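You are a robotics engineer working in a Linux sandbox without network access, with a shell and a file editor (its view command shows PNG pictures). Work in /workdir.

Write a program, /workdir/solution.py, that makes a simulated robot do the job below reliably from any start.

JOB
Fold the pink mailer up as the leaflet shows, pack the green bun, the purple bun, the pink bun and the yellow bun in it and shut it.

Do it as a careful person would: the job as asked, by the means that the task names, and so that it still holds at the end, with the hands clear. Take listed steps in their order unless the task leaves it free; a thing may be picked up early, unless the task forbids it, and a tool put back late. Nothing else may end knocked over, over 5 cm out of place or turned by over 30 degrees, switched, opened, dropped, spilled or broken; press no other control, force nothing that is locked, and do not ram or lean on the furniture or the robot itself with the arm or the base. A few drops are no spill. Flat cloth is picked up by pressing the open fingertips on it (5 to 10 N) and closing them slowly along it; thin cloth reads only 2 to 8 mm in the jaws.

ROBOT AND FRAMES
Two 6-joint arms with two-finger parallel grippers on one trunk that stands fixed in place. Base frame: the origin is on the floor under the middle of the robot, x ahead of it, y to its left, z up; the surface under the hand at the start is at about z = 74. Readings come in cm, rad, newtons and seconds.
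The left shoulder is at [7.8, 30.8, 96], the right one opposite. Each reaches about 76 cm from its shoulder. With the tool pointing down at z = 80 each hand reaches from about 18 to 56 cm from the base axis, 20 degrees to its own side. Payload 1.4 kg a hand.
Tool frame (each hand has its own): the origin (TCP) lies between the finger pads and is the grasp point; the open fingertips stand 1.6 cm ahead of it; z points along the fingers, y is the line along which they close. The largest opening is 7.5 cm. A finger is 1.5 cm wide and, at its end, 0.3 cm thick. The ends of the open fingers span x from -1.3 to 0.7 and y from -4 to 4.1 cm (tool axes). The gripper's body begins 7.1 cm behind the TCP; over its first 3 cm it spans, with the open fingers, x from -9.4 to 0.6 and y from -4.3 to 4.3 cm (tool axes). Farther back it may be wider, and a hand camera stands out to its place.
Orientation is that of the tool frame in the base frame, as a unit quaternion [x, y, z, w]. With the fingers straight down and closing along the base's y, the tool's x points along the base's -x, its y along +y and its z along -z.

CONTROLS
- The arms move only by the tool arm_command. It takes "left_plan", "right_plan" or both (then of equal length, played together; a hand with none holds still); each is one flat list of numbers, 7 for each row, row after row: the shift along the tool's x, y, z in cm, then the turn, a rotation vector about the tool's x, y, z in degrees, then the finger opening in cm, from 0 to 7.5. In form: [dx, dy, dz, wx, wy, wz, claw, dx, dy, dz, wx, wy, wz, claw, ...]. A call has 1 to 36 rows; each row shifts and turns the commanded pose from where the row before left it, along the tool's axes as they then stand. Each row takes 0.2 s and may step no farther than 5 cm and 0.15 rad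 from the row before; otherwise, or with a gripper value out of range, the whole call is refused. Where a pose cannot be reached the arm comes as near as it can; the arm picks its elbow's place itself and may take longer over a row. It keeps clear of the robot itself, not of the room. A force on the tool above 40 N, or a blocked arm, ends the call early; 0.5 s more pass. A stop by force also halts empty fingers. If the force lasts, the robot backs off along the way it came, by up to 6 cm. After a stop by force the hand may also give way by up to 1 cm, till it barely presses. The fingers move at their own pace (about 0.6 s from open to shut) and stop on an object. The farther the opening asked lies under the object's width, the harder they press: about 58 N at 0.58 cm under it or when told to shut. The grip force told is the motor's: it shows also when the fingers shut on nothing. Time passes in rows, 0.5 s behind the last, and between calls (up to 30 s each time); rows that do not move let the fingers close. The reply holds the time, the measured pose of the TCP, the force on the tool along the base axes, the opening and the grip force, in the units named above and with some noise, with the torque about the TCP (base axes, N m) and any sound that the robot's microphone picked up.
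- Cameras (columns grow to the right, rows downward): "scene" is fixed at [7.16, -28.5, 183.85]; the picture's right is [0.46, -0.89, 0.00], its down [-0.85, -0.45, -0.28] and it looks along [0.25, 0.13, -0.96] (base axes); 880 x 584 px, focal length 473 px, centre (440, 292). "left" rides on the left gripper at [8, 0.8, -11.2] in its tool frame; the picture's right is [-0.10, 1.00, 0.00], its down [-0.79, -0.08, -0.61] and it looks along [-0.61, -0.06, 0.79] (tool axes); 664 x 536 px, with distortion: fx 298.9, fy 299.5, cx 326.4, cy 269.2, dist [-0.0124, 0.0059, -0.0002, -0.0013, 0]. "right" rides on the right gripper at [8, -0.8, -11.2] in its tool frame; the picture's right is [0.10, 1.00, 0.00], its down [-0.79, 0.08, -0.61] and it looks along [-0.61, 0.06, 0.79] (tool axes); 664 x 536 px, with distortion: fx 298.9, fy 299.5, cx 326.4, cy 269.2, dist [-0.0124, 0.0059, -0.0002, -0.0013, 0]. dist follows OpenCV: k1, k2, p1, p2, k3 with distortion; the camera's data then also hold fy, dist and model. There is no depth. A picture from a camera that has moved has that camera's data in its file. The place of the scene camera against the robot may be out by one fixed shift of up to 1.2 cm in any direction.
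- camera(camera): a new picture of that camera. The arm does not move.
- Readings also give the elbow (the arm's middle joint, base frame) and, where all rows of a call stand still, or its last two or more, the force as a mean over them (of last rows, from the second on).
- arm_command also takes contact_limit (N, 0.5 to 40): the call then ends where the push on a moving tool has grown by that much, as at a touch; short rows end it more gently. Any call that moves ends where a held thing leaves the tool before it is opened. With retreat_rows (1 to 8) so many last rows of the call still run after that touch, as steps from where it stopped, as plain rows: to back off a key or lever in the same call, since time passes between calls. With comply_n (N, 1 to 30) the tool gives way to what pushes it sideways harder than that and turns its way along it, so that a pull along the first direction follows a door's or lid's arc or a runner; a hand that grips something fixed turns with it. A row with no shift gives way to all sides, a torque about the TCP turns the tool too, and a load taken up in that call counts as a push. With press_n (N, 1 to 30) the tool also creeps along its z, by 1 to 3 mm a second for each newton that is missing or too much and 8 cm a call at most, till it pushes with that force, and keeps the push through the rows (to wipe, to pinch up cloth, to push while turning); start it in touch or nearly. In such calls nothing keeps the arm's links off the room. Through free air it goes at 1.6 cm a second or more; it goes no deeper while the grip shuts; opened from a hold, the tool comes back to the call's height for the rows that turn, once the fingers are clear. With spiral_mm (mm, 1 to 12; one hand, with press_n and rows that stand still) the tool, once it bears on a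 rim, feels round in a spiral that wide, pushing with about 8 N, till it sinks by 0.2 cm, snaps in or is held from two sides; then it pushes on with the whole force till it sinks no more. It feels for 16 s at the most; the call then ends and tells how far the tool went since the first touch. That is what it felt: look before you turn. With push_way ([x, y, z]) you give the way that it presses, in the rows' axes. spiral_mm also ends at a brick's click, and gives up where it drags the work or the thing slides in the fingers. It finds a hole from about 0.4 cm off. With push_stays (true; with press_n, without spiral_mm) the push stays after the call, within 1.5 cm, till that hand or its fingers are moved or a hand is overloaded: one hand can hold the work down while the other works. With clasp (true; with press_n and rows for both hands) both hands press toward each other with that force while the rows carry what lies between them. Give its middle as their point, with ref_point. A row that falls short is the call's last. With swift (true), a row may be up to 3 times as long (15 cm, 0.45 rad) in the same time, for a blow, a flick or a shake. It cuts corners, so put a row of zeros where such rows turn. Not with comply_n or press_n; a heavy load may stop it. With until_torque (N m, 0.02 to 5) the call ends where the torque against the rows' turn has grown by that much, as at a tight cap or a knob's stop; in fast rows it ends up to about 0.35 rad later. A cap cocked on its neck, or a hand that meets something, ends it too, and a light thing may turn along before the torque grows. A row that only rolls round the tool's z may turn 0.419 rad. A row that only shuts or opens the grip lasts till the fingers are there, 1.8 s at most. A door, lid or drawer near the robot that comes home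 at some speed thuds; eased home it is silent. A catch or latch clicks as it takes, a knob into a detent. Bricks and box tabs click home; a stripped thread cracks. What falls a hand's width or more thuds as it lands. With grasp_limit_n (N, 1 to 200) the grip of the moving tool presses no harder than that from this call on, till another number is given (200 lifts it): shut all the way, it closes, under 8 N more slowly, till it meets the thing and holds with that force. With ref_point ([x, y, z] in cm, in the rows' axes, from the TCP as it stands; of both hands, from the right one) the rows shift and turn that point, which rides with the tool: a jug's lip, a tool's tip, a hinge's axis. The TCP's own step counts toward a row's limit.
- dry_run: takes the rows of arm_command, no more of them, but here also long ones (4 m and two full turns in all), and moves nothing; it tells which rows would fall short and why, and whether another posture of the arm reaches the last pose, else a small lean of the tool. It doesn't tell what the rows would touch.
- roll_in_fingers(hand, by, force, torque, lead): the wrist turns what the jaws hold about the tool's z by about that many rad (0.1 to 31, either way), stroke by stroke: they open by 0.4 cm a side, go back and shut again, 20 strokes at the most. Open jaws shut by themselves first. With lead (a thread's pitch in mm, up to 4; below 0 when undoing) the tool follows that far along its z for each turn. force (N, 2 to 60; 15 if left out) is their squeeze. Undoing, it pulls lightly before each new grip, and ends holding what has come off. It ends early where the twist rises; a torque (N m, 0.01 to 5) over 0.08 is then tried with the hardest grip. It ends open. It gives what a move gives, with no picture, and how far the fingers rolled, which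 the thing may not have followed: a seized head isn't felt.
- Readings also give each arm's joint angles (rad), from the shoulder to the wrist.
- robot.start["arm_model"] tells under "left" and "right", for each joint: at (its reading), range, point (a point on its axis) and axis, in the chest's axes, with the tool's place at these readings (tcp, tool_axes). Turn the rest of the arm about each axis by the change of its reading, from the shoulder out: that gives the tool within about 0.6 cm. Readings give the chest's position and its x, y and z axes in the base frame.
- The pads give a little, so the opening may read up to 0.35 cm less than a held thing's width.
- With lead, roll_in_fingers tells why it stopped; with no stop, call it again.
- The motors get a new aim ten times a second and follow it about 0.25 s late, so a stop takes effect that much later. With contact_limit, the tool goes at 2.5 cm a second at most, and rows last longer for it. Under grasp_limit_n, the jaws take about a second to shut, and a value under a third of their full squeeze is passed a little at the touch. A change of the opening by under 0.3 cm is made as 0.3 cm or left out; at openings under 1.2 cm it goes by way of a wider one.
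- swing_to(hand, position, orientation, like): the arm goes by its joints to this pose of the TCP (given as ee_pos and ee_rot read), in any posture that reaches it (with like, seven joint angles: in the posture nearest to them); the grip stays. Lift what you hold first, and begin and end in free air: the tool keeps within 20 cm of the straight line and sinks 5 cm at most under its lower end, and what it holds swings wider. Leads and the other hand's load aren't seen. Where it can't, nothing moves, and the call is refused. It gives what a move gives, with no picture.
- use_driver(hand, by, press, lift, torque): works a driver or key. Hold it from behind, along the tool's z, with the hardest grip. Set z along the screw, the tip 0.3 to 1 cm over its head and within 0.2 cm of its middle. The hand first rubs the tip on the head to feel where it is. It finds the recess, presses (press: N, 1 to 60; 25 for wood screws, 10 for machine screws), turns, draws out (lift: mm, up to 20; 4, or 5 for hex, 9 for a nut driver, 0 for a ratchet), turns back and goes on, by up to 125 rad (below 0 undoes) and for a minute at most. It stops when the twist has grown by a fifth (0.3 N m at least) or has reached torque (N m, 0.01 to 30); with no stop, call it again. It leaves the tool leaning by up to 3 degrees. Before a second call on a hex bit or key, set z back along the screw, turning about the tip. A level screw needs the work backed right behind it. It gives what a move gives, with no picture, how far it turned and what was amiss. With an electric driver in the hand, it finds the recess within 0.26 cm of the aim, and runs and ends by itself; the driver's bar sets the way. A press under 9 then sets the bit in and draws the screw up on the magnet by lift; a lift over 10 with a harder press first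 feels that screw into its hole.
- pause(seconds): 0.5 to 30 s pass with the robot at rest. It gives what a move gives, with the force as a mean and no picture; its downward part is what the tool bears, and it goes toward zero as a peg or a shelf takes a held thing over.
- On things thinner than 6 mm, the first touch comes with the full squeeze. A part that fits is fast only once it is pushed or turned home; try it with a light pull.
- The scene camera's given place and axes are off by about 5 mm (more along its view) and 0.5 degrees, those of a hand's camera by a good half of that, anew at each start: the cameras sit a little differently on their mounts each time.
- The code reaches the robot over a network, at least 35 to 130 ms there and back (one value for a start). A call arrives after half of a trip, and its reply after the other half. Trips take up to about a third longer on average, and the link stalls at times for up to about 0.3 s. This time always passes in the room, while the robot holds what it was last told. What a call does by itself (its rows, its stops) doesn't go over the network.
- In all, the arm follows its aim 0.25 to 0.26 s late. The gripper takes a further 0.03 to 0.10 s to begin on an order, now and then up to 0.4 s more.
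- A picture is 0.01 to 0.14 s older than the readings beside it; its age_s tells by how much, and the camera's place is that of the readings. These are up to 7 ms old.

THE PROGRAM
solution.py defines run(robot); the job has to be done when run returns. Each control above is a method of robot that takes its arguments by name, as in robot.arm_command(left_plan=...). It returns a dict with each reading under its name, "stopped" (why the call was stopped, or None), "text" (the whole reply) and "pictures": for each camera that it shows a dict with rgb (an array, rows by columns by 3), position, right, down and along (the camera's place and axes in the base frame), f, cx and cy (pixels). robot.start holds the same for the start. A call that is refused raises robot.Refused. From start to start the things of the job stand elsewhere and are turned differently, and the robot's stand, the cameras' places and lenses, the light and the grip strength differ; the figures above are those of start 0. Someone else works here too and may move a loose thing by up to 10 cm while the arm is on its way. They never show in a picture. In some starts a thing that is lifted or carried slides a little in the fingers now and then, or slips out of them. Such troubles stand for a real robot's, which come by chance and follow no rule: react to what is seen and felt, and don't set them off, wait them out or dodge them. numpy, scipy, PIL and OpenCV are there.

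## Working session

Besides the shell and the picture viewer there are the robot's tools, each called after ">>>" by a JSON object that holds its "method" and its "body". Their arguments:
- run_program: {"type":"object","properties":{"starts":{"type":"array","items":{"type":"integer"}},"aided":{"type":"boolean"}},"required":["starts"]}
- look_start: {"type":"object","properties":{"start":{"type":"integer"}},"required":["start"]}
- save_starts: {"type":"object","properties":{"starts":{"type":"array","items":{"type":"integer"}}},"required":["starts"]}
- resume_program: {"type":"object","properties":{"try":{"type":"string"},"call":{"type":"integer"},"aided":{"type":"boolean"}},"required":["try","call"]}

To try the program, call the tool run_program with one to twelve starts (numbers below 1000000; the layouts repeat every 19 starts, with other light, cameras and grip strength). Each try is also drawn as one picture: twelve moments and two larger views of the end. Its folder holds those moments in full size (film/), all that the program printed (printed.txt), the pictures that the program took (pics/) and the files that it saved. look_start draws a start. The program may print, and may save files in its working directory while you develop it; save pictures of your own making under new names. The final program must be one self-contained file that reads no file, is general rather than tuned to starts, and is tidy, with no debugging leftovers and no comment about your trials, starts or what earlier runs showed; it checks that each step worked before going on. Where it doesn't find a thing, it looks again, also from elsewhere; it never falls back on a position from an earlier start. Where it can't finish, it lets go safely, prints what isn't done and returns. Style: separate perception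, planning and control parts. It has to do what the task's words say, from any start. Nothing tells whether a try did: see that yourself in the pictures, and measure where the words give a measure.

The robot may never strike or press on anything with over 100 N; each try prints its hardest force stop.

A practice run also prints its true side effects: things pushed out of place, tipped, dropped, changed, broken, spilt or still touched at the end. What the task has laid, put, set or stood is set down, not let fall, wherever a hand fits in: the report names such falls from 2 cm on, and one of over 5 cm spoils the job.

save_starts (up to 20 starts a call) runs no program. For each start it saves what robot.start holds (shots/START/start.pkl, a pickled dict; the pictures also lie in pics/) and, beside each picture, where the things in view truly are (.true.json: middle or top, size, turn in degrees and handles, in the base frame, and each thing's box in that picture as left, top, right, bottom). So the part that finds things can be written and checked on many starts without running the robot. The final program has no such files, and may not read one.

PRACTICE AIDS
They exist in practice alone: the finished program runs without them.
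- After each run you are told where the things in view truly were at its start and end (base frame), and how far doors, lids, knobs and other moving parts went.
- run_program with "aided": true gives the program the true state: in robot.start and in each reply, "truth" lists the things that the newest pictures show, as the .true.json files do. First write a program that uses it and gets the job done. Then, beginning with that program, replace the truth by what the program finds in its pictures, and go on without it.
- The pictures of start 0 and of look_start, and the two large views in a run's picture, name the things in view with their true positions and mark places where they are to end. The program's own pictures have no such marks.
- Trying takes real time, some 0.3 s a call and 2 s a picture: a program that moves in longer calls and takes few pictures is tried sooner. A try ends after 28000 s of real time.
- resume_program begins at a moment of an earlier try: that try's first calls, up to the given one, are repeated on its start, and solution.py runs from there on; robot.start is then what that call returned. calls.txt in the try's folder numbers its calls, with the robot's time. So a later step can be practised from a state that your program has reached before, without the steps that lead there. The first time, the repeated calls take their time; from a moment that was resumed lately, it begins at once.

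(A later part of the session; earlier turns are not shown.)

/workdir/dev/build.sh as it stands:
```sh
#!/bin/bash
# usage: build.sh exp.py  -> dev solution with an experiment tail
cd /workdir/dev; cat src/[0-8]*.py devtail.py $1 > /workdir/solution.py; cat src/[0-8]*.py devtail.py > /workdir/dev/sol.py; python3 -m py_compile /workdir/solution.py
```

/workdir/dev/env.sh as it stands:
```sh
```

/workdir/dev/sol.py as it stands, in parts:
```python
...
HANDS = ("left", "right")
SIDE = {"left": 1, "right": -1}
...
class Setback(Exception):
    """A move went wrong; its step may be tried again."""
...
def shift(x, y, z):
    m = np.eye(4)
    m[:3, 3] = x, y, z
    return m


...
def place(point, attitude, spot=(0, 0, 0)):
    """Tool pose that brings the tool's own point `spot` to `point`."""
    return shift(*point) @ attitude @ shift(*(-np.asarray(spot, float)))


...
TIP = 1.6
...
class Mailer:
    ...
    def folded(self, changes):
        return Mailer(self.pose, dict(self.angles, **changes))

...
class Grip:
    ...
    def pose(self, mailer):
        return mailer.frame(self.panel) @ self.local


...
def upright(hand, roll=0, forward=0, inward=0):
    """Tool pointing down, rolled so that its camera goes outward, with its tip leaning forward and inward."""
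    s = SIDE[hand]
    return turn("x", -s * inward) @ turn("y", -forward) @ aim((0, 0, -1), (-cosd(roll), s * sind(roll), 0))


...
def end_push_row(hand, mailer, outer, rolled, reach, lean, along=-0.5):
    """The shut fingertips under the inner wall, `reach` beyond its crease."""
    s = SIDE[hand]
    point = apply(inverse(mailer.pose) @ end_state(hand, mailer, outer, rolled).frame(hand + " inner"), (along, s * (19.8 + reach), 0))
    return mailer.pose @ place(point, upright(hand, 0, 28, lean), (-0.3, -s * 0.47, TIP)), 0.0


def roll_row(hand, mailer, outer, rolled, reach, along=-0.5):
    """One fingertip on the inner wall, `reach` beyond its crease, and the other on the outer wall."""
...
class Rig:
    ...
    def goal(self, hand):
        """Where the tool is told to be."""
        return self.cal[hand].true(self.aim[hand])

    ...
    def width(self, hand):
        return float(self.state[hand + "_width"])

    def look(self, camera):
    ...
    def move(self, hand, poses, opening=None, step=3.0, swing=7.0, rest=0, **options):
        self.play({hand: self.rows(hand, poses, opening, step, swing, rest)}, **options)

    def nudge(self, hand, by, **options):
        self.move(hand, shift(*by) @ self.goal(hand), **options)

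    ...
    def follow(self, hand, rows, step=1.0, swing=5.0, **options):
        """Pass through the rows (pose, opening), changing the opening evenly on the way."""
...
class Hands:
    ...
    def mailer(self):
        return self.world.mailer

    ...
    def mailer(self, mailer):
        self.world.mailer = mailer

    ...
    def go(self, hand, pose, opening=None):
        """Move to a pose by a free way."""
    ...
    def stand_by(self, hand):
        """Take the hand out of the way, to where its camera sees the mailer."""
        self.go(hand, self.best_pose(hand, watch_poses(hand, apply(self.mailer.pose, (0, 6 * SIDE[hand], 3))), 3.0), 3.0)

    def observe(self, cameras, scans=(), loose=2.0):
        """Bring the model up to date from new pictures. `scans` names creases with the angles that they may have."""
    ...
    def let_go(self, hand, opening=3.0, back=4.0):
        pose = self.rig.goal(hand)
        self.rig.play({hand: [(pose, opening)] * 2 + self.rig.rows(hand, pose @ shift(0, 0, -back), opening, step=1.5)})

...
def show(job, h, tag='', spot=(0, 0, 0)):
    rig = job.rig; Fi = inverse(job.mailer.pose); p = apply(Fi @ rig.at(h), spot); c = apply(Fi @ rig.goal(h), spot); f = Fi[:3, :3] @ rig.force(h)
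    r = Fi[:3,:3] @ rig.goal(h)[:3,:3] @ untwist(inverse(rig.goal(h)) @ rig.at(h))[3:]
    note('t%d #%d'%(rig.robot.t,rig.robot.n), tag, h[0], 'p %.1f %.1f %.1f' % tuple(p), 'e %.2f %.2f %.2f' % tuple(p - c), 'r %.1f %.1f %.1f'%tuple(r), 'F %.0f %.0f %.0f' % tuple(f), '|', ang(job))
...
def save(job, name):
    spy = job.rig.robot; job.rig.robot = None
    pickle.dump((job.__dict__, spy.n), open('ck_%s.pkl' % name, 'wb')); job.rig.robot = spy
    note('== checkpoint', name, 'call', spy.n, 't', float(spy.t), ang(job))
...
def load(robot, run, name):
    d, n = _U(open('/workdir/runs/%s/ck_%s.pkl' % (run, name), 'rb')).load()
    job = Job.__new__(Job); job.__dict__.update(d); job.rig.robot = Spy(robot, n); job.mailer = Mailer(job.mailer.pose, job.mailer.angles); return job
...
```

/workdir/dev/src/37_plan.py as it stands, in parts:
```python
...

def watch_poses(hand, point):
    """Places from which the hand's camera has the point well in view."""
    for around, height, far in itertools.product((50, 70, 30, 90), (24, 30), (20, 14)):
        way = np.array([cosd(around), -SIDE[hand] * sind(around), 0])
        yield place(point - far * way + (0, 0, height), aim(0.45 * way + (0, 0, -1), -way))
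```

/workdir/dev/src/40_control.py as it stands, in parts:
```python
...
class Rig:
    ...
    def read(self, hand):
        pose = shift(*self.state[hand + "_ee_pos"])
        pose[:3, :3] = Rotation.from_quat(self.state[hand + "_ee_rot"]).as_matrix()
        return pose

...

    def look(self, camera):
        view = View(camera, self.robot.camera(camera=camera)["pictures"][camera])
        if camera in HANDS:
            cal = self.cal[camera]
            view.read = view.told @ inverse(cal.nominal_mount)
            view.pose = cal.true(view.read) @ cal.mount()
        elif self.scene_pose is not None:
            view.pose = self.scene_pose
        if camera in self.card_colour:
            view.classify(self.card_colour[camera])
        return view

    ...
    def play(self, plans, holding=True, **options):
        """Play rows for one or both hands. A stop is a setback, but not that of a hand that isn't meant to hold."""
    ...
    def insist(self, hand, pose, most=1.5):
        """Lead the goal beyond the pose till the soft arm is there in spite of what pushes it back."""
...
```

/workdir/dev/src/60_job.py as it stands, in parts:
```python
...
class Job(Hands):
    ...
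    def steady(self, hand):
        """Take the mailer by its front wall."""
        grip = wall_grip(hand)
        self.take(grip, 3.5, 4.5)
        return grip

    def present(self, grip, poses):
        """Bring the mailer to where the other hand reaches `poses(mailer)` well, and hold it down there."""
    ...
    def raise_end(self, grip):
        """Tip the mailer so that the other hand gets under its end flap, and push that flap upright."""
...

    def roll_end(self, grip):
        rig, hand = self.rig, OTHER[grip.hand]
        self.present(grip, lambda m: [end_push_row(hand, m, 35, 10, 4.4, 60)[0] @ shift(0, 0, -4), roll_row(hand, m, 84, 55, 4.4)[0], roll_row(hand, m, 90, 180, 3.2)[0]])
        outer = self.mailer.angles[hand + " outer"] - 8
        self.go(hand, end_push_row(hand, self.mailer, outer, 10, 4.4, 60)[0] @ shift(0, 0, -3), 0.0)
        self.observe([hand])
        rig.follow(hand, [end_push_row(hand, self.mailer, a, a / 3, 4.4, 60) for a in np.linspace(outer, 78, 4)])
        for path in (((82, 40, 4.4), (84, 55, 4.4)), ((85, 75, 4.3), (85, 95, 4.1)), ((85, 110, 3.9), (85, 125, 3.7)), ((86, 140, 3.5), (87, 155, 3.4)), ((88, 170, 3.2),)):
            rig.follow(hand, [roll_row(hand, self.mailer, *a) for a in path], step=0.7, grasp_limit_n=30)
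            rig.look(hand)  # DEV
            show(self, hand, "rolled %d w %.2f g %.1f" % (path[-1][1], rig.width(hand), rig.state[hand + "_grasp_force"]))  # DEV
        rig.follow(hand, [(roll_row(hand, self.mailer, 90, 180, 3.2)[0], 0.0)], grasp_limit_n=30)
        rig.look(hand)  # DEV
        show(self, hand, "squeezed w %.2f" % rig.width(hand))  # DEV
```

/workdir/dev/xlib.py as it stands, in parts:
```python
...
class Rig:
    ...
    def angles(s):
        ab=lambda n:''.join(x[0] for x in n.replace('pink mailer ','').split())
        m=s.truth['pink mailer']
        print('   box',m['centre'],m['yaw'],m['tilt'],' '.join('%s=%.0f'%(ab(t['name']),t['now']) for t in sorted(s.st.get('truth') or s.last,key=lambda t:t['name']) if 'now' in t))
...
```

```bash
cd /workdir; d=$(ls -d runs/* | tail -1); echo $d; grep -v '^cal' $d/log.txt | cut -c1-250; ls $d/pics | grep png | tr '\n' ' '
```

```text
runs/037_start10
t342 #176 led w 0.20 l p -5.6 9.5 5.0 e -0.18 0.23 -0.05 r 0.3 0.3 -0.2 F 1 2 6 | (41.2 2.2 -5) bw=80.3 fw=86.4 lbe=86.7 lfe=91.0 lwt=1.0
best pose left 0 1.50
t350 #181 see lr 39.67 2.40 -4.8 moved [-0.2  -0.09 -0.24] share 0.73/421 f=84 b=80 lfe=90 lbe=86 rfe=96 rbe=87 ro=39 | (41.2 2.2 -5) bw=80.3 fw=82.7 lbe=86.7 lfe=91.0 lwt=1.0
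t353 #183 around l p -0.5 12.6 3.1 e -0.20 0.14 -0.24 r 0.4 0.3 0.2 F -1 1 1 | (41.2 2.2 -5) bw=80.3 fw=82.7 lbe=86.7 lfe=91.0 lwt=1.0
t356 #185 pinched w 0.24 g 29.6 l p -0.4 12.6 3.1 e -0.10 0.07 -0.22 r 0.2 0.0 -0.1 F 0 -0 0 | (41.2 2.2 -5) bw=80.3 fw=82.7 lbe=90.1 lfe=90.0 lwt=1.0
t358 #187 down w 0.27 g 7.2 l p -0.3 12.5 2.9 e -0.03 0.01 0.05 r 0.1 -0.2 -0.1 F -3 1 5 | (41.2 2.2 -5) bw=80.7 fw=83.2 lbe=90.6 lfe=90.6 lwt=1.0
t359 #189 down w 0.31 g 7.3 l p -0.2 12.6 2.7 e 0.15 0.07 0.19 r 0.0 -0.8 -0.0 F -2 -0 8 | (41.3 2.1 -5) bw=82.2 fw=85.6 lbe=90.7 lfe=90.8 lwt=1.0
t360 #191 down w 0.27 g 7.5 l p -0.0 12.6 2.4 e 0.28 0.08 0.26 r 0.0 -0.9 -0.0 F -3 -0 6 | (41.3 2.1 -5) bw=83.9 fw=89.4 lbe=90.7 lfe=90.8 lwt=1.0
t362 #193 tight w 0.20 g 52.7 l p -0.0 12.6 2.3 e 0.26 0.09 0.24 r -0.0 -1.1 0.1 F -3 0 9 | (41.3 2.1 -5) bw=84.0 fw=89.4 lbe=90.8 lfe=90.9 lwt=1.0
== checkpoint both call 193 t 362.20 (41.3 2.1 -5) bw=84.0 fw=89.4 lbe=90.8 lfe=90.9 lwt=1.0
t365 #195 see r 39.98 2.35 -5.5 moved [ 0.31 -0.02 -0.66] share 0.69/109 f=91 b=85 lfe=90 lbe=86 rfe=97 rbe=87 ro=42 rt=3 ri=3 | (41.3 2.1 -5) fw=89.5 lbe=90.7 lfe=90.8 lwt=1.0 riw=1.3 row=39.8 rwt=1.3
t373 #198 rolled 55 w 6.22 g 0.3 r p -1.4 -13.0 8.0 e 0.07 -0.09 0.22 r 0.9 -0.3 0.4 F 1 -2 1 | (41.3 2.1 -6) lbe=90.7 lfe=90.8 lwt=1.0 rbe=91.2 rfe=94.1 riw=13.1 rlw=1.4 row=90.5 rwt=29.2
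t376 #200 rolled 95 w 5.03 g 0.0 r p -1.4 -11.7 7.0 e 0.13 0.11 0.28 r 1.0 -0.2 0.0 F -1 -1 1 | (41.3 2.1 -6) lbe=90.7 lfe=90.9 lwt=1.0 rbe=90.1 rfe=94.1 riw=10.6 rlw=1.4 row=90.4 rwt=76.1
t377 #202 rolled 125 w 3.67 g 0.6 r p -1.3 -11.4 6.4 e 0.20 0.28 0.43 r 1.0 -0.7 0.1 F -1 -1 2 | (41.4 2.2 -5) lbe=90.9 lfe=91.0 lwt=1.0 rbe=90.0 rfe=94.1 riw=25.0 rlw=1.4 row=90.4 rwt=92.8
t379 #204 rolled 155 w 2.28 g 1.2 r p -1.2 -11.9 5.4 e 0.30 0.12 0.40 r 0.4 -1.1 -0.1 F -1 -1 5 | (41.4 2.2 -5) lbe=90.9 lfe=91.0 lwt=1.0 rbe=89.8 rfe=94.1 riw=62.1 rlw=1.4 row=90.3 rwt=92.8
t381 #206 rolled 170 w 1.73 g 18.5 r p -1.2 -12.1 5.2 e 0.32 0.24 0.52 r 0.6 -1.3 -0.0 F -3 -2 12 | (41.4 2.2 -5) lbe=90.9 lfe=91.0 lwt=1.0 rbe=90.6 rfe=93.7 riw=74.5 rlw=1.4 row=90.4 rwt=88.3
t382 #208 squeezed w 1.70 r p -1.2 -12.2 5.2 e 0.37 0.32 0.66 r 0.5 -1.3 -0.2 F -5 -2 16 | (41.4 2.2 -5) lbe=90.9 lfe=91.0 lwt=1.0 rbe=91.1 rfe=93.7 riw=76.1 rlw=1.4 row=90.5 rwt=87.2
== checkpoint roll1 call 208 t 382.40 (41.4 2.2 -5) lbe=90.9 lfe=91.0 lwt=1.0 rbe=91.1 rfe=93.7 riw=76.1 rlw=1.4 row=90.5 rwt=87.2
best pose right 0 1.50
t386 #211  r p -11.1 -22.5 26.9 e 0.19 0.03 -0.13 r -0.1 -0.1 -0.3 F -0 1 0 | (41.3 2.2 -6) bw=84.1 fw=89.6 lbe=91.0 lfe=91.2 lwt=1.0
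225_left.png 226_right.png 228_left.png 230_right.png 232_right.png 234_right.png 236_right.png 238_right.png 241_right.png 244_right.png 246_right.png 248_right.png 250_right.png 252_right.png 254_right.png 258_right.png 
```

```bash
cd /workdir/dev; . env.sh; cat > x1.py <<'E'
@guarded
def run(robot):
    job=load(robot,'037_start10','both'); rig=job.rig; hand='right'; self=job
    outer = self.mailer.angles[hand + " outer"] - 8
    self.go(hand, end_push_row(hand, self.mailer, outer, 10, 4.4, 60)[0] @ shift(0, 0, -3), 0.0)
    self.observe([hand])
    rig.follow(hand, [end_push_row(hand, self.mailer, a, a / 3, 4.4, 60) for a in np.linspace(outer, 78, 4)])
    for path in (((82, 40, 4.4), (84, 55, 4.4),(85, 75, 4.4), (85, 95, 4.4)), ((85, 110, 4.5), (85, 125, 4.7)), ((86, 140, 5.0), (87, 155, 5.3))):
        rig.follow(hand, [roll_row(hand, self.mailer, *a) for a in path], step=0.7, grasp_limit_n=20)
        show(self, hand, "rolled %d w %.2f g %.1f" % (path[-1][1], rig.width(hand), rig.state[hand + "_grasp_force"]))
    save(job,'low')
    for a in ((88,162,5.3),(89,169,5.2),(90,175,5.1)):
        rig.follow(hand, [roll_row(hand, self.mailer, *a)], step=0.7)
        show(self, hand, "rolled %d w %.2f g %.1f" % (a[1], rig.width(hand), rig.state[hand + "_grasp_force"]))
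    rig.follow(hand, [(roll_row(hand, self.mailer, 90, 180, 5.0)[0], 0.6)])
    show(self, hand, "squeezed w %.2f" % rig.width(hand)); save(job,'roll1')
    job.let_go('right',3.0,7); job.stand_by('right'); job.rig.look('right'); show(job,'right')
E
./build.sh x1.py
```

```text
(no output)
```

>>> {"method": "resume_program", "body": {"try": "037_start10", "call": 193, "aided": true}}

```text
start 10: the program ran to its end; ended at 387 s after 13 calls; force stops 0; side effects: bun mailer left front ear is still touched; bun mailer left back ear is still touched; picture: runs/038_start10/film.png
truly, at the start (base frame, cm): pink mailer middle [41.0, 1.7, 74.1], turned -106.0 degrees; green bun middle [75.7, 27.8, 76.0], turned 62.0 degrees; pink mailer inside top [41.4, 1.6, 74.3], turned -106.0 degrees; purple bun middle [49.6, 37.4, 76.0], turned -148.0 degrees; pink bun middle [64.3, -37.5, 76.0], turned -14.0 degrees; yellow bun middle [57.8, -24.8, 76.0], turned -115.0 degrees; pink mailer right front ear middle [29.1, -10.2, 74.1], turned to -0.0 degrees (shut 90.0, open 0.0); pink mailer right outer wall middle [36.6, -13.7, 74.1], turned to -0.0 degrees (shut 90.0, open 0.0); pink mailer right wall top middle [35.6, -17.0, 74.1], turned to -0.0 degrees (shut 90.0, open 0.0); pink mailer right inner wall middle [34.7, -20.3, 74.1], turned to -0.0 degrees (shut 90.0, open 0.0); pink mailer front wall middle [33.1, 4.0, 74.1], turned to 0.0 degrees (shut 90.0, open 0.0); pink mailer left front ear middle [37.3, 18.1, 74.1], turned to -0.0 degrees (shut 90.0, open 0.0); pink mailer right back ear middle [44.8, -14.7, 74.1], turned to 0.0 degrees (shut 90.0, open 0.0); pink mailer left outer wall middle [45.5, 17.1, 74.1], turned to -0.0 degrees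 (shut 90.0, open 0.0); pink mailer back wall middle [49.0, -0.6, 74.1], turned to -0.0 degrees (shut 90.0, open 0.0); pink mailer left wall top middle [46.4, 20.4, 74.1], turned to -0.0 degrees (shut 90.0, open 0.0)
truly, at the end (base frame, cm): pink mailer middle [41.2, 2.1, 74.1], turned -97.0 degrees; green bun middle [75.7, 27.8, 76.0], turned 62.0 degrees; pink mailer inside top [41.6, 2.1, 74.3], turned -97.0 degrees; purple bun middle [49.6, 37.4, 76.0], turned -148.0 degrees; pink bun middle [64.3, -37.5, 76.0], turned -14.0 degrees; yellow bun middle [57.8, -24.8, 76.0], turned -115.0 degrees; pink mailer left front ear middle [39.7, 14.8, 77.2], turned to 91.4 degrees (shut 90.0, open 0.0); pink mailer left back ear middle [45.8, 14.1, 77.4], turned to 91.0 degrees (shut 90.0, open 0.0); pink mailer left outer wall middle [43.0, 18.0, 74.2], turned to 0.5 degrees (shut 90.0, open 0.0); pink mailer left wall top middle [43.4, 21.5, 74.2], turned to 1.0 degrees (shut 90.0, open 0.0); pink mailer left inner wall middle [43.8, 24.8, 74.3], turned to 0.2 degrees (shut 90.0, open 0.0); pink mailer left lid wing middle [49.0, 15.3, 85.4], turned to 0.3 degrees (shut 90.0, open 0.0); pink mailer front wall middle [36.0, 2.7, 77.3], turned to 89.6 degrees (shut 90.0, open 0.0); pink mailer back wall middle [46.6, 1.5, 77.3], turned to 84.1 degrees (shut 90.0, open 0.0); pink mailer lid middle [47.4, 1.4, 85.4], turned to 0.4 degrees (shut 90.0, open 0.0); pink mailer tuck flap middle [48.1, 1.3, 93.1], turned to -0.1 degrees (shut 90.0, open 0.0)
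truly, parts that move: pink mailer right front ear turns from 90 (shut) to 0 (open) degrees: -0 at the start, -0 to 94.2 on the way, 89.2 at the end; pink mailer right outer wall turns from 90 (shut) to 0 (open) degrees: -0 at the start, -0 to 90.5 on the way, 68 at the end; pink mailer right wall top turns from 90 (shut) to 0 (open) degrees: -0 at the start, -0 to 92.9 on the way, 55.5 at the end; pink mailer right inner wall turns from 90 (shut) to 0 (open) degrees: -0 at the start, -0 to 98.8 on the way, 51.1 at the end; pink mailer front wall turns from 90 (shut) to 0 (open) degrees: 0 at the start, 0 to 89.6 on the way, 89.6 at the end; pink mailer left front ear turns from 90 (shut) to 0 (open) degrees: -0 at the start, -0 to 91.5 on the way, 91.4 at the end; pink mailer right back ear turns from 90 (shut) to 0 (open) degrees: 0 at the start, 0 to 91 on the way, 86.3 at the end; pink mailer left outer wall turns from 90 (shut) to 0 (open) degrees: -0 at the start, -0 to 0.5 on the way, 0.5 at the end
```

```bash
cd /workdir; d=$(ls -d runs/* | tail -1); echo $d; grep -v '^cal' $d/log.txt | cut -c1-250; ls $d/pics | grep png | tr '\n' ' '
```

```text
runs/038_start10
t365 #195 see r 39.96 2.42 -5.4 moved [ 0.28  0.04 -0.57] share 0.66/108 f=91 b=85 lfe=90 lbe=86 rfe=97 rbe=87 ro=41 rt=3 ri=4 | (41.3 2.1 -5) fw=89.5 lbe=90.7 lfe=90.8 lwt=1.0 riw=1.3 row=39.8 rwt=1.3
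t374 #197 rolled 95 w 5.51 g 0.1 r p -1.4 -11.6 7.0 e 0.14 0.02 0.24 r 0.6 -0.3 -0.1 F -1 -1 1 | (41.3 2.1 -6) lbe=90.7 lfe=90.8 lwt=1.0 rbe=91.0 rfe=94.1 riw=11.4 rlw=1.4 row=90.5 rwt=76.0
t376 #198 rolled 125 w 4.59 g 0.0 r p -1.2 -10.8 6.1 e 0.29 0.29 0.35 r 1.2 -0.5 0.1 F -1 -2 3 | (41.3 2.1 -6) lbe=90.7 lfe=90.8 lwt=1.0 rbe=89.9 rfe=94.1 riw=25.3 rlw=1.4 row=90.4 rwt=92.9
t378 #199 rolled 155 w 3.16 g 0.5 r p -1.3 -11.5 3.6 e 0.24 0.03 0.32 r 0.1 -1.0 -0.1 F -1 1 2 | (41.3 2.2 -6) lbe=90.8 lfe=90.9 lwt=1.0 rbe=89.7 rfe=94.1 riw=61.7 row=90.2 rwt=92.5
== checkpoint low call 199 t 378.00 (41.3 2.2 -6) lbe=90.8 lfe=90.9 lwt=1.0 rbe=89.7 rfe=94.1 riw=61.7 row=90.2 rwt=92.5
t378 #200 rolled 162 w 2.62 g 1.1 r p -1.3 -11.8 3.2 e 0.18 -0.01 0.24 r -0.0 -0.8 -0.0 F -1 0 3 | (41.4 2.2 -6) lbe=90.8 lfe=90.9 lwt=1.0 rbe=89.5 rfe=93.5 riw=69.2 row=90.0 rwt=92.5
t380 #201 rolled 169 w 2.18 g 14.2 r p -1.3 -12.0 3.1 e 0.21 0.05 0.35 r 0.4 -1.1 -0.2 F -4 -3 15 | (41.4 2.2 -6) lbe=90.8 lfe=91.0 lwt=1.0 rbe=90.0 rfe=93.2 riw=83.9 row=90.4 rwt=81.8
t381 #202 rolled 175 w 2.01 g 13.9 r p -1.3 -12.1 3.1 e 0.25 0.17 0.38 r 0.4 -1.2 -0.2 F -4 -2 15 | (41.4 2.2 -6) lbe=90.8 lfe=90.9 lwt=1.0 rbe=89.9 rfe=93.2 riw=88.8 row=90.3 rwt=78.7
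t382 #203 squeezed w 1.63 r p -1.3 -12.3 3.1 e 0.25 0.20 0.37 r 0.8 -1.0 -0.2 F -3 -1 13 | (41.4 2.2 -6) lbe=90.8 lfe=90.9 lwt=1.0 rbe=89.7 rfe=92.7 riw=98.8 row=90.2 rwt=72.7
== checkpoint roll1 call 203 t 382.30 (41.4 2.2 -6) lbe=90.8 lfe=90.9 lwt=1.0 rbe=89.7 rfe=92.7 riw=98.8 row=90.2 rwt=72.7
best pose right 0 1.50
t387 #206  r p -11.2 -22.4 26.9 e 0.19 0.09 -0.11 r -0.0 -0.1 0.0 F -0 -0 -1 | (41.2 2.1 -7) bw=84.1 fw=89.6 lbe=91.0 lfe=91.4 lwt=1.0
240_right.png 242_right.png 254_right.png 
```

```bash
cd /workdir/dev; . env.sh; cat > x1.py <<'E'
@guarded
def run(robot):
    job=load(robot,'038_start10','roll1'); rig=job.rig; hand='right'; self=job
    st=lambda t: show(self, hand, t+" w %.2f g %.1f" % (rig.width(hand), rig.state[hand + "_grasp_force"]))
    rig.move(hand,rig.goal(hand),0.0,rest=4,holding=False); st('shut20')
    rig.nudge(hand,(0,0,0.35),rest=1,holding=False); st('up')
    rig.move(hand,rig.goal(hand),0.0,rest=4,holding=False,grasp_limit_n=35); st('shut35')
    rig.move(hand,rig.goal(hand),1.3,rest=2,holding=False); st('ease')
    save(job,'roll2')
    job.let_go('right',3.0,7); st('open'); job.stand_by('right'); job.rig.look('right'); show(job,'right')
E
./build.sh x1.py
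```

```text
(no output)
```

>>> {"method": "resume_program", "body": {"try": "038_start10", "call": 203, "aided": true}}

```text
start 10: the program ran to its end; ended at 392 s after 7 calls; force stops 0; side effects: bun mailer left front ear is still touched; bun mailer left back ear is still touched; picture: runs/039_start10/film.png
truly, at the start (base frame, cm): pink mailer middle [41.0, 1.7, 74.1], turned -106.0 degrees; green bun middle [75.7, 27.8, 76.0], turned 62.0 degrees; pink mailer inside top [41.4, 1.6, 74.3], turned -106.0 degrees; purple bun middle [49.6, 37.4, 76.0], turned -148.0 degrees; pink bun middle [64.3, -37.5, 76.0], turned -14.0 degrees; yellow bun middle [57.8, -24.8, 76.0], turned -115.0 degrees; pink mailer right front ear middle [29.1, -10.2, 74.1], turned to -0.0 degrees (shut 90.0, open 0.0); pink mailer right outer wall middle [36.6, -13.7, 74.1], turned to -0.0 degrees (shut 90.0, open 0.0); pink mailer right wall top middle [35.6, -17.0, 74.1], turned to -0.0 degrees (shut 90.0, open 0.0); pink mailer right inner wall middle [34.7, -20.3, 74.1], turned to -0.0 degrees (shut 90.0, open 0.0); pink mailer front wall middle [33.1, 4.0, 74.1], turned to 0.0 degrees (shut 90.0, open 0.0); pink mailer left front ear middle [37.3, 18.1, 74.1], turned to -0.0 degrees (shut 90.0, open 0.0); pink mailer right back ear middle [44.8, -14.7, 74.1], turned to 0.0 degrees (shut 90.0, open 0.0); pink mailer left outer wall middle [45.5, 17.1, 74.1], turned to -0.0 degrees (shut 90.0, open 0.0); pink mailer back wall middle [49.0, -0.6, 74.1], turned to -0.0 degrees (shut 90.0, open 0.0); pink mailer left wall top middle [46.4, 20.4, 74.1], turned to -0.0 degrees (shut 90.0, open 0.0)
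truly, at the end (base frame, cm): pink mailer middle [41.4, 2.2, 74.1], turned -96.0 degrees; green bun middle [75.7, 27.8, 76.0], turned 62.0 degrees; pink mailer inside top [41.8, 2.1, 74.3], turned -96.0 degrees; purple bun middle [49.6, 37.4, 76.0], turned -148.0 degrees; pink bun middle [64.3, -37.5, 76.0], turned -14.0 degrees; yellow bun middle [57.8, -24.8, 76.0], turned -115.0 degrees; pink mailer left front ear middle [39.7, 14.9, 77.2], turned to 91.0 degrees (shut 90.0, open 0.0); pink mailer left back ear middle [45.8, 14.3, 77.4], turned to 90.8 degrees (shut 90.0, open 0.0); pink mailer left outer wall middle [42.9, 18.1, 74.2], turned to 0.4 degrees (shut 90.0, open 0.0); pink mailer left wall top middle [43.3, 21.6, 74.2], turned to 0.9 degrees (shut 90.0, open 0.0); pink mailer left inner wall middle [43.6, 25.0, 74.3], turned to 0.2 degrees (shut 90.0, open 0.0); pink mailer left lid wing middle [49.0, 15.5, 85.4], turned to 0.3 degrees (shut 90.0, open 0.0); pink mailer front wall middle [36.2, 2.7, 77.3], turned to 89.6 degrees (shut 90.0, open 0.0); pink mailer back wall middle [46.8, 1.7, 77.3], turned to 84.1 degrees (shut 90.0, open 0.0); pink mailer lid middle [47.6, 1.6, 85.4], turned to 0.4 degrees (shut 90.0, open 0.0); pink mailer tuck flap middle [48.4, 1.5, 93.1], turned to -0.1 degrees (shut 90.0, open 0.0)
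truly, parts that move: pink mailer right front ear turns from 90 (shut) to 0 (open) degrees: -0 at the start, -0 to 94.1 on the way, 89.5 at the end; pink mailer right outer wall turns from 90 (shut) to 0 (open) degrees: -0 at the start, -0 to 90.5 on the way, 89.7 at the end; pink mailer right wall top turns from 90 (shut) to 0 (open) degrees: -0 at the start, -0 to 92.9 on the way, 74.7 at the end; pink mailer right inner wall turns from 90 (shut) to 0 (open) degrees: -0 at the start, -0 to 109.5 on the way, 104.4 at the end; pink mailer front wall turns from 90 (shut) to 0 (open) degrees: 0 at the start, 0 to 89.6 on the way, 89.6 at the end; pink mailer left front ear turns from 90 (shut) to 0 (open) degrees: -0 at the start, -0 to 91 on the way, 91 at the end; pink mailer right back ear turns from 90 (shut) to 0 (open) degrees: 0 at the start, 0 to 91 on the way, 89.4 at the end; pink mailer left outer wall turns from 90 (shut) to 0 (open) degrees: -0 at the start, -0 to 0.5 on the way, 0.4 at the end
```

```bash
cd /workdir; d=$(ls -d runs/* | tail -1); echo $d; grep -v '^cal' $d/log.txt | cut -c1-250; ls $d/pics | grep png | tr '\n' ' '
```

```text
runs/039_start10
t383 #204 shut20 w 0.88 g 27.1 r p -1.3 -12.6 3.1 e 0.24 -0.11 0.34 r -0.1 -0.8 -0.0 F -3 -2 11 | (41.4 2.2 -6) lbe=90.8 lfe=91.0 lwt=1.0 rbe=89.6 rfe=89.6 riw=109.5 row=90.1 rwt=70.6
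t384 #205 up w 0.88 g 26.1 r p -1.3 -12.6 3.2 e 0.25 -0.05 0.09 r -0.1 -0.8 -0.0 F -3 0 2 | (41.4 2.2 -6) lbe=90.8 lfe=91.0 lwt=1.0 rbe=89.5 rfe=89.5 riw=109.3 row=90.0 rwt=70.8
t386 #206 shut35 w 0.85 g 37.4 r p -1.3 -12.5 3.2 e 0.21 -0.02 0.08 r -0.2 -0.9 -0.1 F 0 0 4 | (41.4 2.2 -6) lbe=90.8 lfe=91.0 lwt=1.0 rbe=89.5 rfe=89.5 riw=109.3 row=90.0 rwt=70.8
t387 #207 ease w 1.26 g 0.0 r p -1.5 -12.6 3.0 e 0.03 -0.08 -0.03 r -0.0 -0.6 -0.0 F 0 0 1 | (41.4 2.2 -6) lbe=90.8 lfe=91.0 lwt=1.0 rbe=89.5 rfe=89.5 riw=104.9 row=89.8 rwt=74.2
== checkpoint roll2 call 207 t 387.90 (41.4 2.2 -6) lbe=90.8 lfe=91.0 lwt=1.0 rbe=89.5 rfe=89.5 riw=104.9 row=89.8 rwt=74.2
t390 #208 open w 2.96 g 0.0 r p -5.0 -12.4 9.2 e -0.17 0.10 -0.05 r 0.0 0.1 0.3 F 0 1 -2 | (41.4 2.2 -6) lbe=90.8 lfe=91.0 lwt=0.9 rbe=89.4 rfe=89.5 riw=104.4 row=89.7 rwt=74.7
best pose right 0 1.50
t392 #210  r p -11.5 -22.7 27.0 e -0.12 -0.21 -0.00 r -0.3 0.1 0.0 F -1 -1 -1 | (41.4 2.2 -6) bw=84.1 fw=89.6 lbe=90.8 lfe=91.0 lwt=0.9
260_right.png 
```

```bash
cd /workdir/dev; . env.sh; cat > x1.py <<'E'
@guarded
def run(robot):
    job=load(robot,'039_start10','roll2'); rig=job.rig; hand='right'; self=job
    st=lambda t: show(self, hand, t+" w %.2f g %.1f" % (rig.width(hand), rig.state[hand + "_grasp_force"]))
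    job.let_go('right',2.5,8); st('open')
    job.mailer=job.mailer.folded({'right outer':90,'right top':75,'right inner':105}); job.observe([hand])
    P=lambda z: job.mailer.pose@place((0,-12.3,z),upright(hand,0,28,0),(0.65,0,TIP))
    rig.move(hand,P(8),0.0,rest=2,grasp_limit_n=200,holding=False)
    for z in (6.7,6.4,6.1,5.8,5.5):
        rig.move(hand,P(z),rest=1); st('press %.1f'%z)
    rig.move(hand,P(9)); st('off')
    save(job,'seat')
    job.stand_by('right'); job.let_go('left',3.0,7); job.stand_by('left'); job.observe([*HANDS,'scene']); show(job,'right'); save(job,'end1')
E
./build.sh x1.py
```

```text
(no output)
```

>>> {"method": "resume_program", "body": {"try": "039_start10", "call": 207, "aided": true}}

```text
start 10: the program ran to its end; ended at 406 s after 15 calls; force stops 0; side effects: none; picture: runs/040_start10/film.png
truly, at the start (base frame, cm): pink mailer middle [41.0, 1.7, 74.1], turned -106.0 degrees; green bun middle [75.7, 27.8, 76.0], turned 62.0 degrees; pink mailer inside top [41.4, 1.6, 74.3], turned -106.0 degrees; purple bun middle [49.6, 37.4, 76.0], turned -148.0 degrees; pink bun middle [64.3, -37.5, 76.0], turned -14.0 degrees; yellow bun middle [57.8, -24.8, 76.0], turned -115.0 degrees; pink mailer right front ear middle [29.1, -10.2, 74.1], turned to -0.0 degrees (shut 90.0, open 0.0); pink mailer right outer wall middle [36.6, -13.7, 74.1], turned to -0.0 degrees (shut 90.0, open 0.0); pink mailer right wall top middle [35.6, -17.0, 74.1], turned to -0.0 degrees (shut 90.0, open 0.0); pink mailer right inner wall middle [34.7, -20.3, 74.1], turned to -0.0 degrees (shut 90.0, open 0.0); pink mailer front wall middle [33.1, 4.0, 74.1], turned to 0.0 degrees (shut 90.0, open 0.0); pink mailer left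 front ear middle [37.3, 18.1, 74.1], turned to -0.0 degrees (shut 90.0, open 0.0); pink mailer right back ear middle [44.8, -14.7, 74.1], turned to 0.0 degrees (shut 90.0, open 0.0); pink mailer left outer wall middle [45.5, 17.1, 74.1], turned to -0.0 degrees (shut 90.0, open 0.0); pink mailer back wall middle [49.0, -0.6, 74.1], turned to -0.0 degrees (shut 90.0, open 0.0); pink mailer left wall top middle [46.4, 20.4, 74.1], turned to -0.0 degrees (shut 90.0, open 0.0)
truly, at the end (base frame, cm): pink mailer middle [41.4, 2.2, 74.1], turned -96.0 degrees; green bun middle [75.7, 27.8, 76.0], turned 62.0 degrees; pink mailer inside top [41.8, 2.1, 74.3], turned -96.0 degrees; purple bun middle [49.6, 37.4, 76.0], turned -148.0 degrees; pink bun middle [64.3, -37.5, 76.0], turned -14.0 degrees; yellow bun middle [57.8, -24.8, 76.0], turned -115.0 degrees; pink mailer right lid wing middle [45.5, -12.3, 85.4], turned to 1.4 degrees (shut 90.0, open 0.0); pink mailer right wall top middle [40.2, -10.3, 80.4], turned to 91.4 degrees (shut 90.0, open 0.0); pink mailer left lid wing middle [48.3, 15.6, 85.4], turned to 0.3 degrees (shut 90.0, open 0.0); pink mailer left front ear middle [39.7, 14.8, 77.2], turned to 91.1 degrees (shut 90.0, open 0.0); pink mailer right outer wall middle [40.2, -10.6, 77.3], turned to 89.6 degrees (shut 90.0, open 0.0); pink mailer right inner wall middle [40.2, -9.9, 77.4], turned to 87.9 degrees (shut 90.0, open 0.0); pink mailer tuck flap middle [47.2, 1.6, 93.2], turned to -0.1 degrees (shut 90.0, open 0.0); pink mailer left wall top middle [43.3, 21.6, 74.2], turned to 0.9 degrees (shut 90.0, open 0.0); pink mailer left back ear middle [45.6, 14.4, 77.2], turned to 86.9 degrees (shut 90.0, open 0.0); pink mailer left inner wall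 middle [43.6, 24.9, 74.3], turned to 0.2 degrees (shut 90.0, open 0.0)
truly, parts that move: pink mailer right front ear turns from 90 (shut) to 0 (open) degrees: -0 at the start, -0 to 92.7 on the way, 89.4 at the end; pink mailer right outer wall turns from 90 (shut) to 0 (open) degrees: -0 at the start, -0 to 90.4 on the way, 89.6 at the end; pink mailer right wall top turns from 90 (shut) to 0 (open) degrees: -0 at the start, -0 to 92.5 on the way, 91.4 at the end; pink mailer right inner wall turns from 90 (shut) to 0 (open) degrees: -0 at the start, -0 to 109.5 on the way, 87.9 at the end; pink mailer front wall turns from 90 (shut) to 0 (open) degrees: 0 at the start, 0 to 89.7 on the way, 89.7 at the end; pink mailer left front ear turns from 90 (shut) to 0 (open) degrees: -0 at the start, -0 to 91.1 on the way, 91.1 at the end; pink mailer right back ear turns from 90 (shut) to 0 (open) degrees: 0 at the start, 0 to 90 on the way, 89.4 at the end; pink mailer left outer wall turns from 90 (shut) to 0 (open) degrees: -0 at the start, -0 to 0.5 on the way, 0.4 at the end
```

```bash
cd /workdir; d=$(ls -d runs/* | tail -1); echo $d; grep -v '^cal' $d/log.txt | cut -c1-250; ls $d/pics | grep png | tr '\n' ' '
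```

```text
runs/040_start10
t390 #208 open w 2.45 g 0.0 r p -5.4 -12.4 10.1 e -0.13 0.12 -0.06 r 0.0 0.1 0.3 F 0 0 -0 | (41.4 2.2 -6) lbe=90.8 lfe=91.0 lwt=0.9 rbe=89.4 rfe=89.5 riw=104.3 row=89.7 rwt=74.8
t390 #209 see r 39.87 2.40 -5.4 moved [-0.08 -0.02  0.02] share 0.69/179 f=90 b=85 lfe=90 lbe=87 rfe=97 rbe=87 ro=92 rt=75 ri=105 | (41.4 2.2 -6) lbe=90.8 lfe=91.0 lwt=0.9 rbe=89.4 rfe=89.5 riw=104.3 row=89.7 rwt=74.8
t393 #211 press 6.7 w 0.00 g 40.8 r p -0.0 -12.2 8.6 e 0.14 0.06 0.17 r -0.1 -0.0 -0.1 F 0 0 -1 | (41.4 2.2 -6) lbe=90.9 lfe=91.0 lwt=0.9 rbe=89.4 rfe=89.5 riw=103.9 rlw=1.4 row=89.7 rwt=75.2
  !! call 212 ['heard: click']
t394 #212 press 6.4 w 0.00 g 40.5 r p -0.0 -12.2 8.4 e 0.14 0.06 0.28 r -0.2 -0.0 0.0 F -1 0 6 | (41.4 2.2 -6) lbe=90.8 lfe=91.0 lwt=0.9 rbe=89.4 rfe=89.5 riw=97.9 rlw=1.4 row=89.6 rwt=81.4
t395 #213 press 6.1 w 0.00 g 40.8 r p -0.0 -12.2 8.2 e 0.14 0.15 0.39 r 0.1 -0.3 0.1 F -3 0 10 | (41.4 2.2 -6) lbe=90.8 lfe=91.0 lwt=0.9 rbe=90.0 rfe=90.0 riw=88.2 rlw=1.4 row=90.4 rwt=91.2
t396 #214 press 5.8 w 0.00 g 41.0 r p -0.0 -12.2 8.1 e 0.13 0.11 0.59 r 0.0 -0.2 0.2 F -5 -1 17 | (41.4 2.2 -6) lbe=90.8 lfe=91.0 lwt=0.9 rbe=90.0 rfe=90.0 riw=87.3 rlw=1.4 row=90.4 rwt=92.0
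t397 #215 press 5.5 w 0.00 g 40.8 r p -0.0 -12.2 8.0 e 0.17 0.08 0.80 r -0.1 -0.4 0.3 F -6 -2 22 | (41.4 2.2 -6) lbe=90.8 lfe=91.0 lwt=0.9 rbe=90.0 rfe=90.0 riw=86.9 rlw=1.4 row=90.4 rwt=92.5
t398 #216 off w 0.00 g 41.4 r p -0.3 -12.4 10.5 e -0.08 -0.14 -0.26 r -0.2 0.1 0.3 F 1 0 0 | (41.4 2.2 -6) lbe=90.9 lfe=91.0 lwt=0.9 rbe=89.4 rfe=89.4 riw=87.9 rlw=1.4 row=89.5 rwt=91.4
== checkpoint seat call 216 t 398.40 (41.4 2.2 -6) lbe=90.9 lfe=91.0 lwt=0.9 rbe=89.4 rfe=89.4 riw=87.9 rlw=1.4 row=89.5 rwt=91.4
best pose right 0 1.50
best pose left 0 1.50
t405 #222 see lrs 39.86 2.39 -5.6 moved [-0.02 -0.01 -0.24] share 0.65/802 f=92 b=88 lfe=93 lbe=87 rfe=96 rbe=84 ro=86 rt=75 ri=104 | (41.4 2.2 -6) lbe=86.9 lfe=91.1 lwt=0.9 riw=87.9 rlw=1.4 row=89.6 rwt=91.4
t405 #222  r p -11.2 -22.4 26.8 e 0.07 0.07 -0.21 r -0.1 -0.5 0.0 F 0 1 -0 | (41.4 2.2 -6) lbe=86.9 lfe=91.1 lwt=0.9 riw=87.9 rlw=1.4 row=89.6 rwt=91.4
== checkpoint end1 call 222 t 405.60 (41.4 2.2 -6) lbe=86.9 lfe=91.1 lwt=0.9 riw=87.9 rlw=1.4 row=89.6 rwt=91.4
259_right.png 271_left.png 272_right.png 273_scene.png 
```

```bash
cd /workdir/dev; . env.sh; python3 - <<'E'
def sub(f,a,b):
    s=open(f).read(); assert s.count(a)==1,(f,a,s.count(a)); open(f,'w').write(s.replace(a,b))
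P='src/37_plan.py'; J='src/60_job.py'; C='src/40_control.py'
sub(P,'''def watch_poses''','''ROLL = ((82, 40, 4.4), (84, 55, 4.4), (85, 75, 4.4), (85, 95, 4.4), (85, 110, 4.5), (85, 125, 4.7), (86, 140, 5.0), (87, 155, 5.3),
        (88, 162, 5.3))


def seat_pose(hand, mailer, height):
    """The shut fingertips over the top of a rolled end wall."""
    return mailer.pose @ place((0, SIDE[hand] * 12.3, height), upright(hand, 0, 28), (0.65, 0, TIP))


def watch_poses''')
sub(C,'''    def look(self, camera):''','''    def heard(self, sound):
        return any(line.startswith("heard") and sound in line for line in self.state["text"].splitlines())

    def look(self, camera):''')
s=open(J).read()
i=s.index('    def roll_end')
s=s[:i]+'''    def roll_end(self, hand):
        """Push the end flap up, and roll its inner wall over between the fingers till the tab stands in its slot."""
        rig = self.rig
        outer = self.mailer.angles[hand + " outer"] - 8
        self.go(hand, end_push_row(hand, self.mailer, outer, 10, 4.4, 60)[0] @ shift(0, 0, -3), 0.0)
        self.observe([hand])
        rig.follow(hand, [end_push_row(hand, self.mailer, a, a / 3, 4.4, 60) for a in np.linspace(outer, 78, 4)])
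        rig.follow(hand, [roll_row(hand, self.mailer, *a) for a in ROLL], step=0.7)
        show(self, hand, "rolled w %.2f" % rig.width(hand))  # DEV
        home = roll_row(hand, self.mailer, 90, 180, 4.9)[0]
        rig.move(hand, home, 0.0, step=0.2, rest=5, holding=False, grasp_limit_n=35)
        show(self, hand, "squeezed w %.2f" % rig.width(hand))  # DEV
        if not 0.6 < rig.width(hand) < 1.15:
            raise Setback("the inner wall did not come home")
        rig.play({hand: [(home, 1.3), (home, 1.3), (shift(0, 0, -0.3) @ home, 1.3), (shift(0, 0, -0.3) @ home, 1.3)]}, holding=False, grasp_limit_n=200)
        show(self, hand, "eased w %.2f" % rig.width(hand))  # DEV
        self.let_go(hand, 2.5, 8)
        self.mailer = self.mailer.folded({hand + " outer": 90, hand + " top": 78, hand + " inner": 102})
        self.observe([hand])

    def seat_end(self, hand):
        """Press on the rolled wall's top till its tab clicks."""
        rig = self.rig
        rig.move(hand, seat_pose(hand, self.mailer, 8.0), 0.0, rest=2, holding=False)
        rig.insist(hand, seat_pose(hand, self.mailer, 7.6))
        rig.nudge(hand, (0, 0, -1.8), step=0.5, rest=1)
        show(self, hand, "pressed %s" % rig.heard("click"))  # DEV
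        rig.nudge(hand, (0, 0, 3.5))
        self.mailer = self.mailer.folded({hand + " outer": 90, hand + " top": 90, hand + " inner": 90})
'''
open(J,'w').write(s)
E
cat > x1.py <<'E'
@guarded
def run(robot):
    job=load(robot,'040_start10','end1'); rig=job.rig
    job.mailer=job.mailer.folded({'right outer':90,'right top':90,'right inner':90,'right front ear':90,'right back ear':90,'front':90})
    g=job.steady('right'); job.raise_end(g); hand='left'
    job.present(g, lambda m: [end_push_row(hand, m, 35, 10, 4.4, 60)[0] @ shift(0, 0, -4), roll_row(hand, m, 84, 55, 4.4)[0], roll_row(hand, m, 90, 180, 5)[0]])
    job.roll_end(hand); job.seat_end(hand); job.stand_by(hand); job.observe([hand,'scene']); save(job,'tray')
E
./build.sh x1.py
```

```text
(no output)
```

>>> {"method": "resume_program", "body": {"try": "040_start10", "call": 222, "aided": true}}

```text
start 10: the program ran to its end; ended at 460 s after 35 calls; force stops 0; side effects: bun mailer front is still touched; picture: runs/041_start10/film.png
truly, at the start (base frame, cm): pink mailer middle [41.0, 1.7, 74.1], turned -106.0 degrees; green bun middle [75.7, 27.8, 76.0], turned 62.0 degrees; pink mailer inside top [41.4, 1.6, 74.3], turned -106.0 degrees; purple bun middle [49.6, 37.4, 76.0], turned -148.0 degrees; pink bun middle [64.3, -37.5, 76.0], turned -14.0 degrees; yellow bun middle [57.8, -24.8, 76.0], turned -115.0 degrees; pink mailer right front ear middle [29.1, -10.2, 74.1], turned to -0.0 degrees (shut 90.0, open 0.0); pink mailer right outer wall middle [36.6, -13.7, 74.1], turned to -0.0 degrees (shut 90.0, open 0.0); pink mailer right wall top middle [35.6, -17.0, 74.1], turned to -0.0 degrees (shut 90.0, open 0.0); pink mailer right inner wall middle [34.7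, -20.3, 74.1], turned to -0.0 degrees (shut 90.0, open 0.0); pink mailer front wall middle [33.1, 4.0, 74.1], turned to 0.0 degrees (shut 90.0, open 0.0); pink mailer left front ear middle [37.3, 18.1, 74.1], turned to -0.0 degrees (shut 90.0, open 0.0); pink mailer right back ear middle [44.8, -14.7, 74.1], turned to 0.0 degrees (shut 90.0, open 0.0); pink mailer left outer wall middle [45.5, 17.1, 74.1], turned to -0.0 degrees (shut 90.0, open 0.0); pink mailer back wall middle [49.0, -0.6, 74.1], turned to -0.0 degrees (shut 90.0, open 0.0); pink mailer left wall top middle [46.4, 20.4, 74.1], turned to -0.0 degrees (shut 90.0, open 0.0)
truly, at the end (base frame, cm): pink mailer middle [41.0, -1.0, 74.2], turned -88.0 degrees; green bun middle [75.7, 27.8, 76.0], turned 62.0 degrees; pink mailer inside top [41.4, -1.0, 74.3], turned -88.0 degrees; purple bun middle [49.6, 37.4, 76.0], turned -148.0 degrees; pink bun middle [64.3, -37.5, 76.0], turned -14.0 degrees; yellow bun middle [57.8, -24.8, 76.0], turned -115.0 degrees; pink mailer right front ear middle [38.5, -13.6, 77.2], turned to 89.4 degrees (shut 90.0, open 0.0); pink mailer right inner wall middle [41.5, -13.1, 77.4], turned to 88.6 degrees (shut 90.0, open 0.0); pink mailer right wall top middle [41.5, -13.5, 80.5], turned to 90.7 degrees (shut 90.0, open 0.0); pink mailer right outer wall middle [41.5, -13.8, 77.3], turned to 89.5 degrees (shut 90.0, open 0.0); pink mailer right back ear middle [44.5, -13.4, 77.2], turned to 89.4 degrees (shut 90.0, open 0.0); pink mailer front wall middle [35.7, -1.2, 77.3], turned to 87.8 degrees (shut 90.0, open 0.0); pink mailer right lid wing middle [47.0, -14.7, 85.4], turned to 1.3 degrees (shut 90.0, open 0.0); pink mailer back wall middle [46.2, -0.8, 77.3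], turned to 88.3 degrees (shut 90.0, open 0.0); pink mailer lid middle [46.4, -0.7, 85.5], turned to 0.3 degrees (shut 90.0, open 0.0); pink mailer tuck flap middle [46.6, -0.7, 93.2], turned to -0.1 degrees (shut 90.0, open 0.0)
truly, parts that move: pink mailer right front ear turns from 90 (shut) to 0 (open) degrees: -0 at the start, -0 to 92.7 on the way, 89.4 at the end; pink mailer right outer wall turns from 90 (shut) to 0 (open) degrees: -0 at the start, -0 to 90.4 on the way, 89.5 at the end; pink mailer right wall top turns from 90 (shut) to 0 (open) degrees: -0 at the start, -0 to 92.5 on the way, 90.7 at the end; pink mailer right inner wall turns from 90 (shut) to 0 (open) degrees: -0 at the start, -0 to 109.5 on the way, 88.6 at the end; pink mailer front wall turns from 90 (shut) to 0 (open) degrees: 0 at the start, 0 to 89.7 on the way, 87.8 at the end; pink mailer left front ear turns from 90 (shut) to 0 (open) degrees: -0 at the start, -0 to 91.1 on the way, 89.5 at the end; pink mailer right back ear turns from 90 (shut) to 0 (open) degrees: 0 at the start, 0 to 90 on the way, 89.4 at the end; pink mailer left outer wall turns from 90 (shut) to 0 (open) degrees: -0 at the start, -0 to 90.4 on the way, 89.8 at the end
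```

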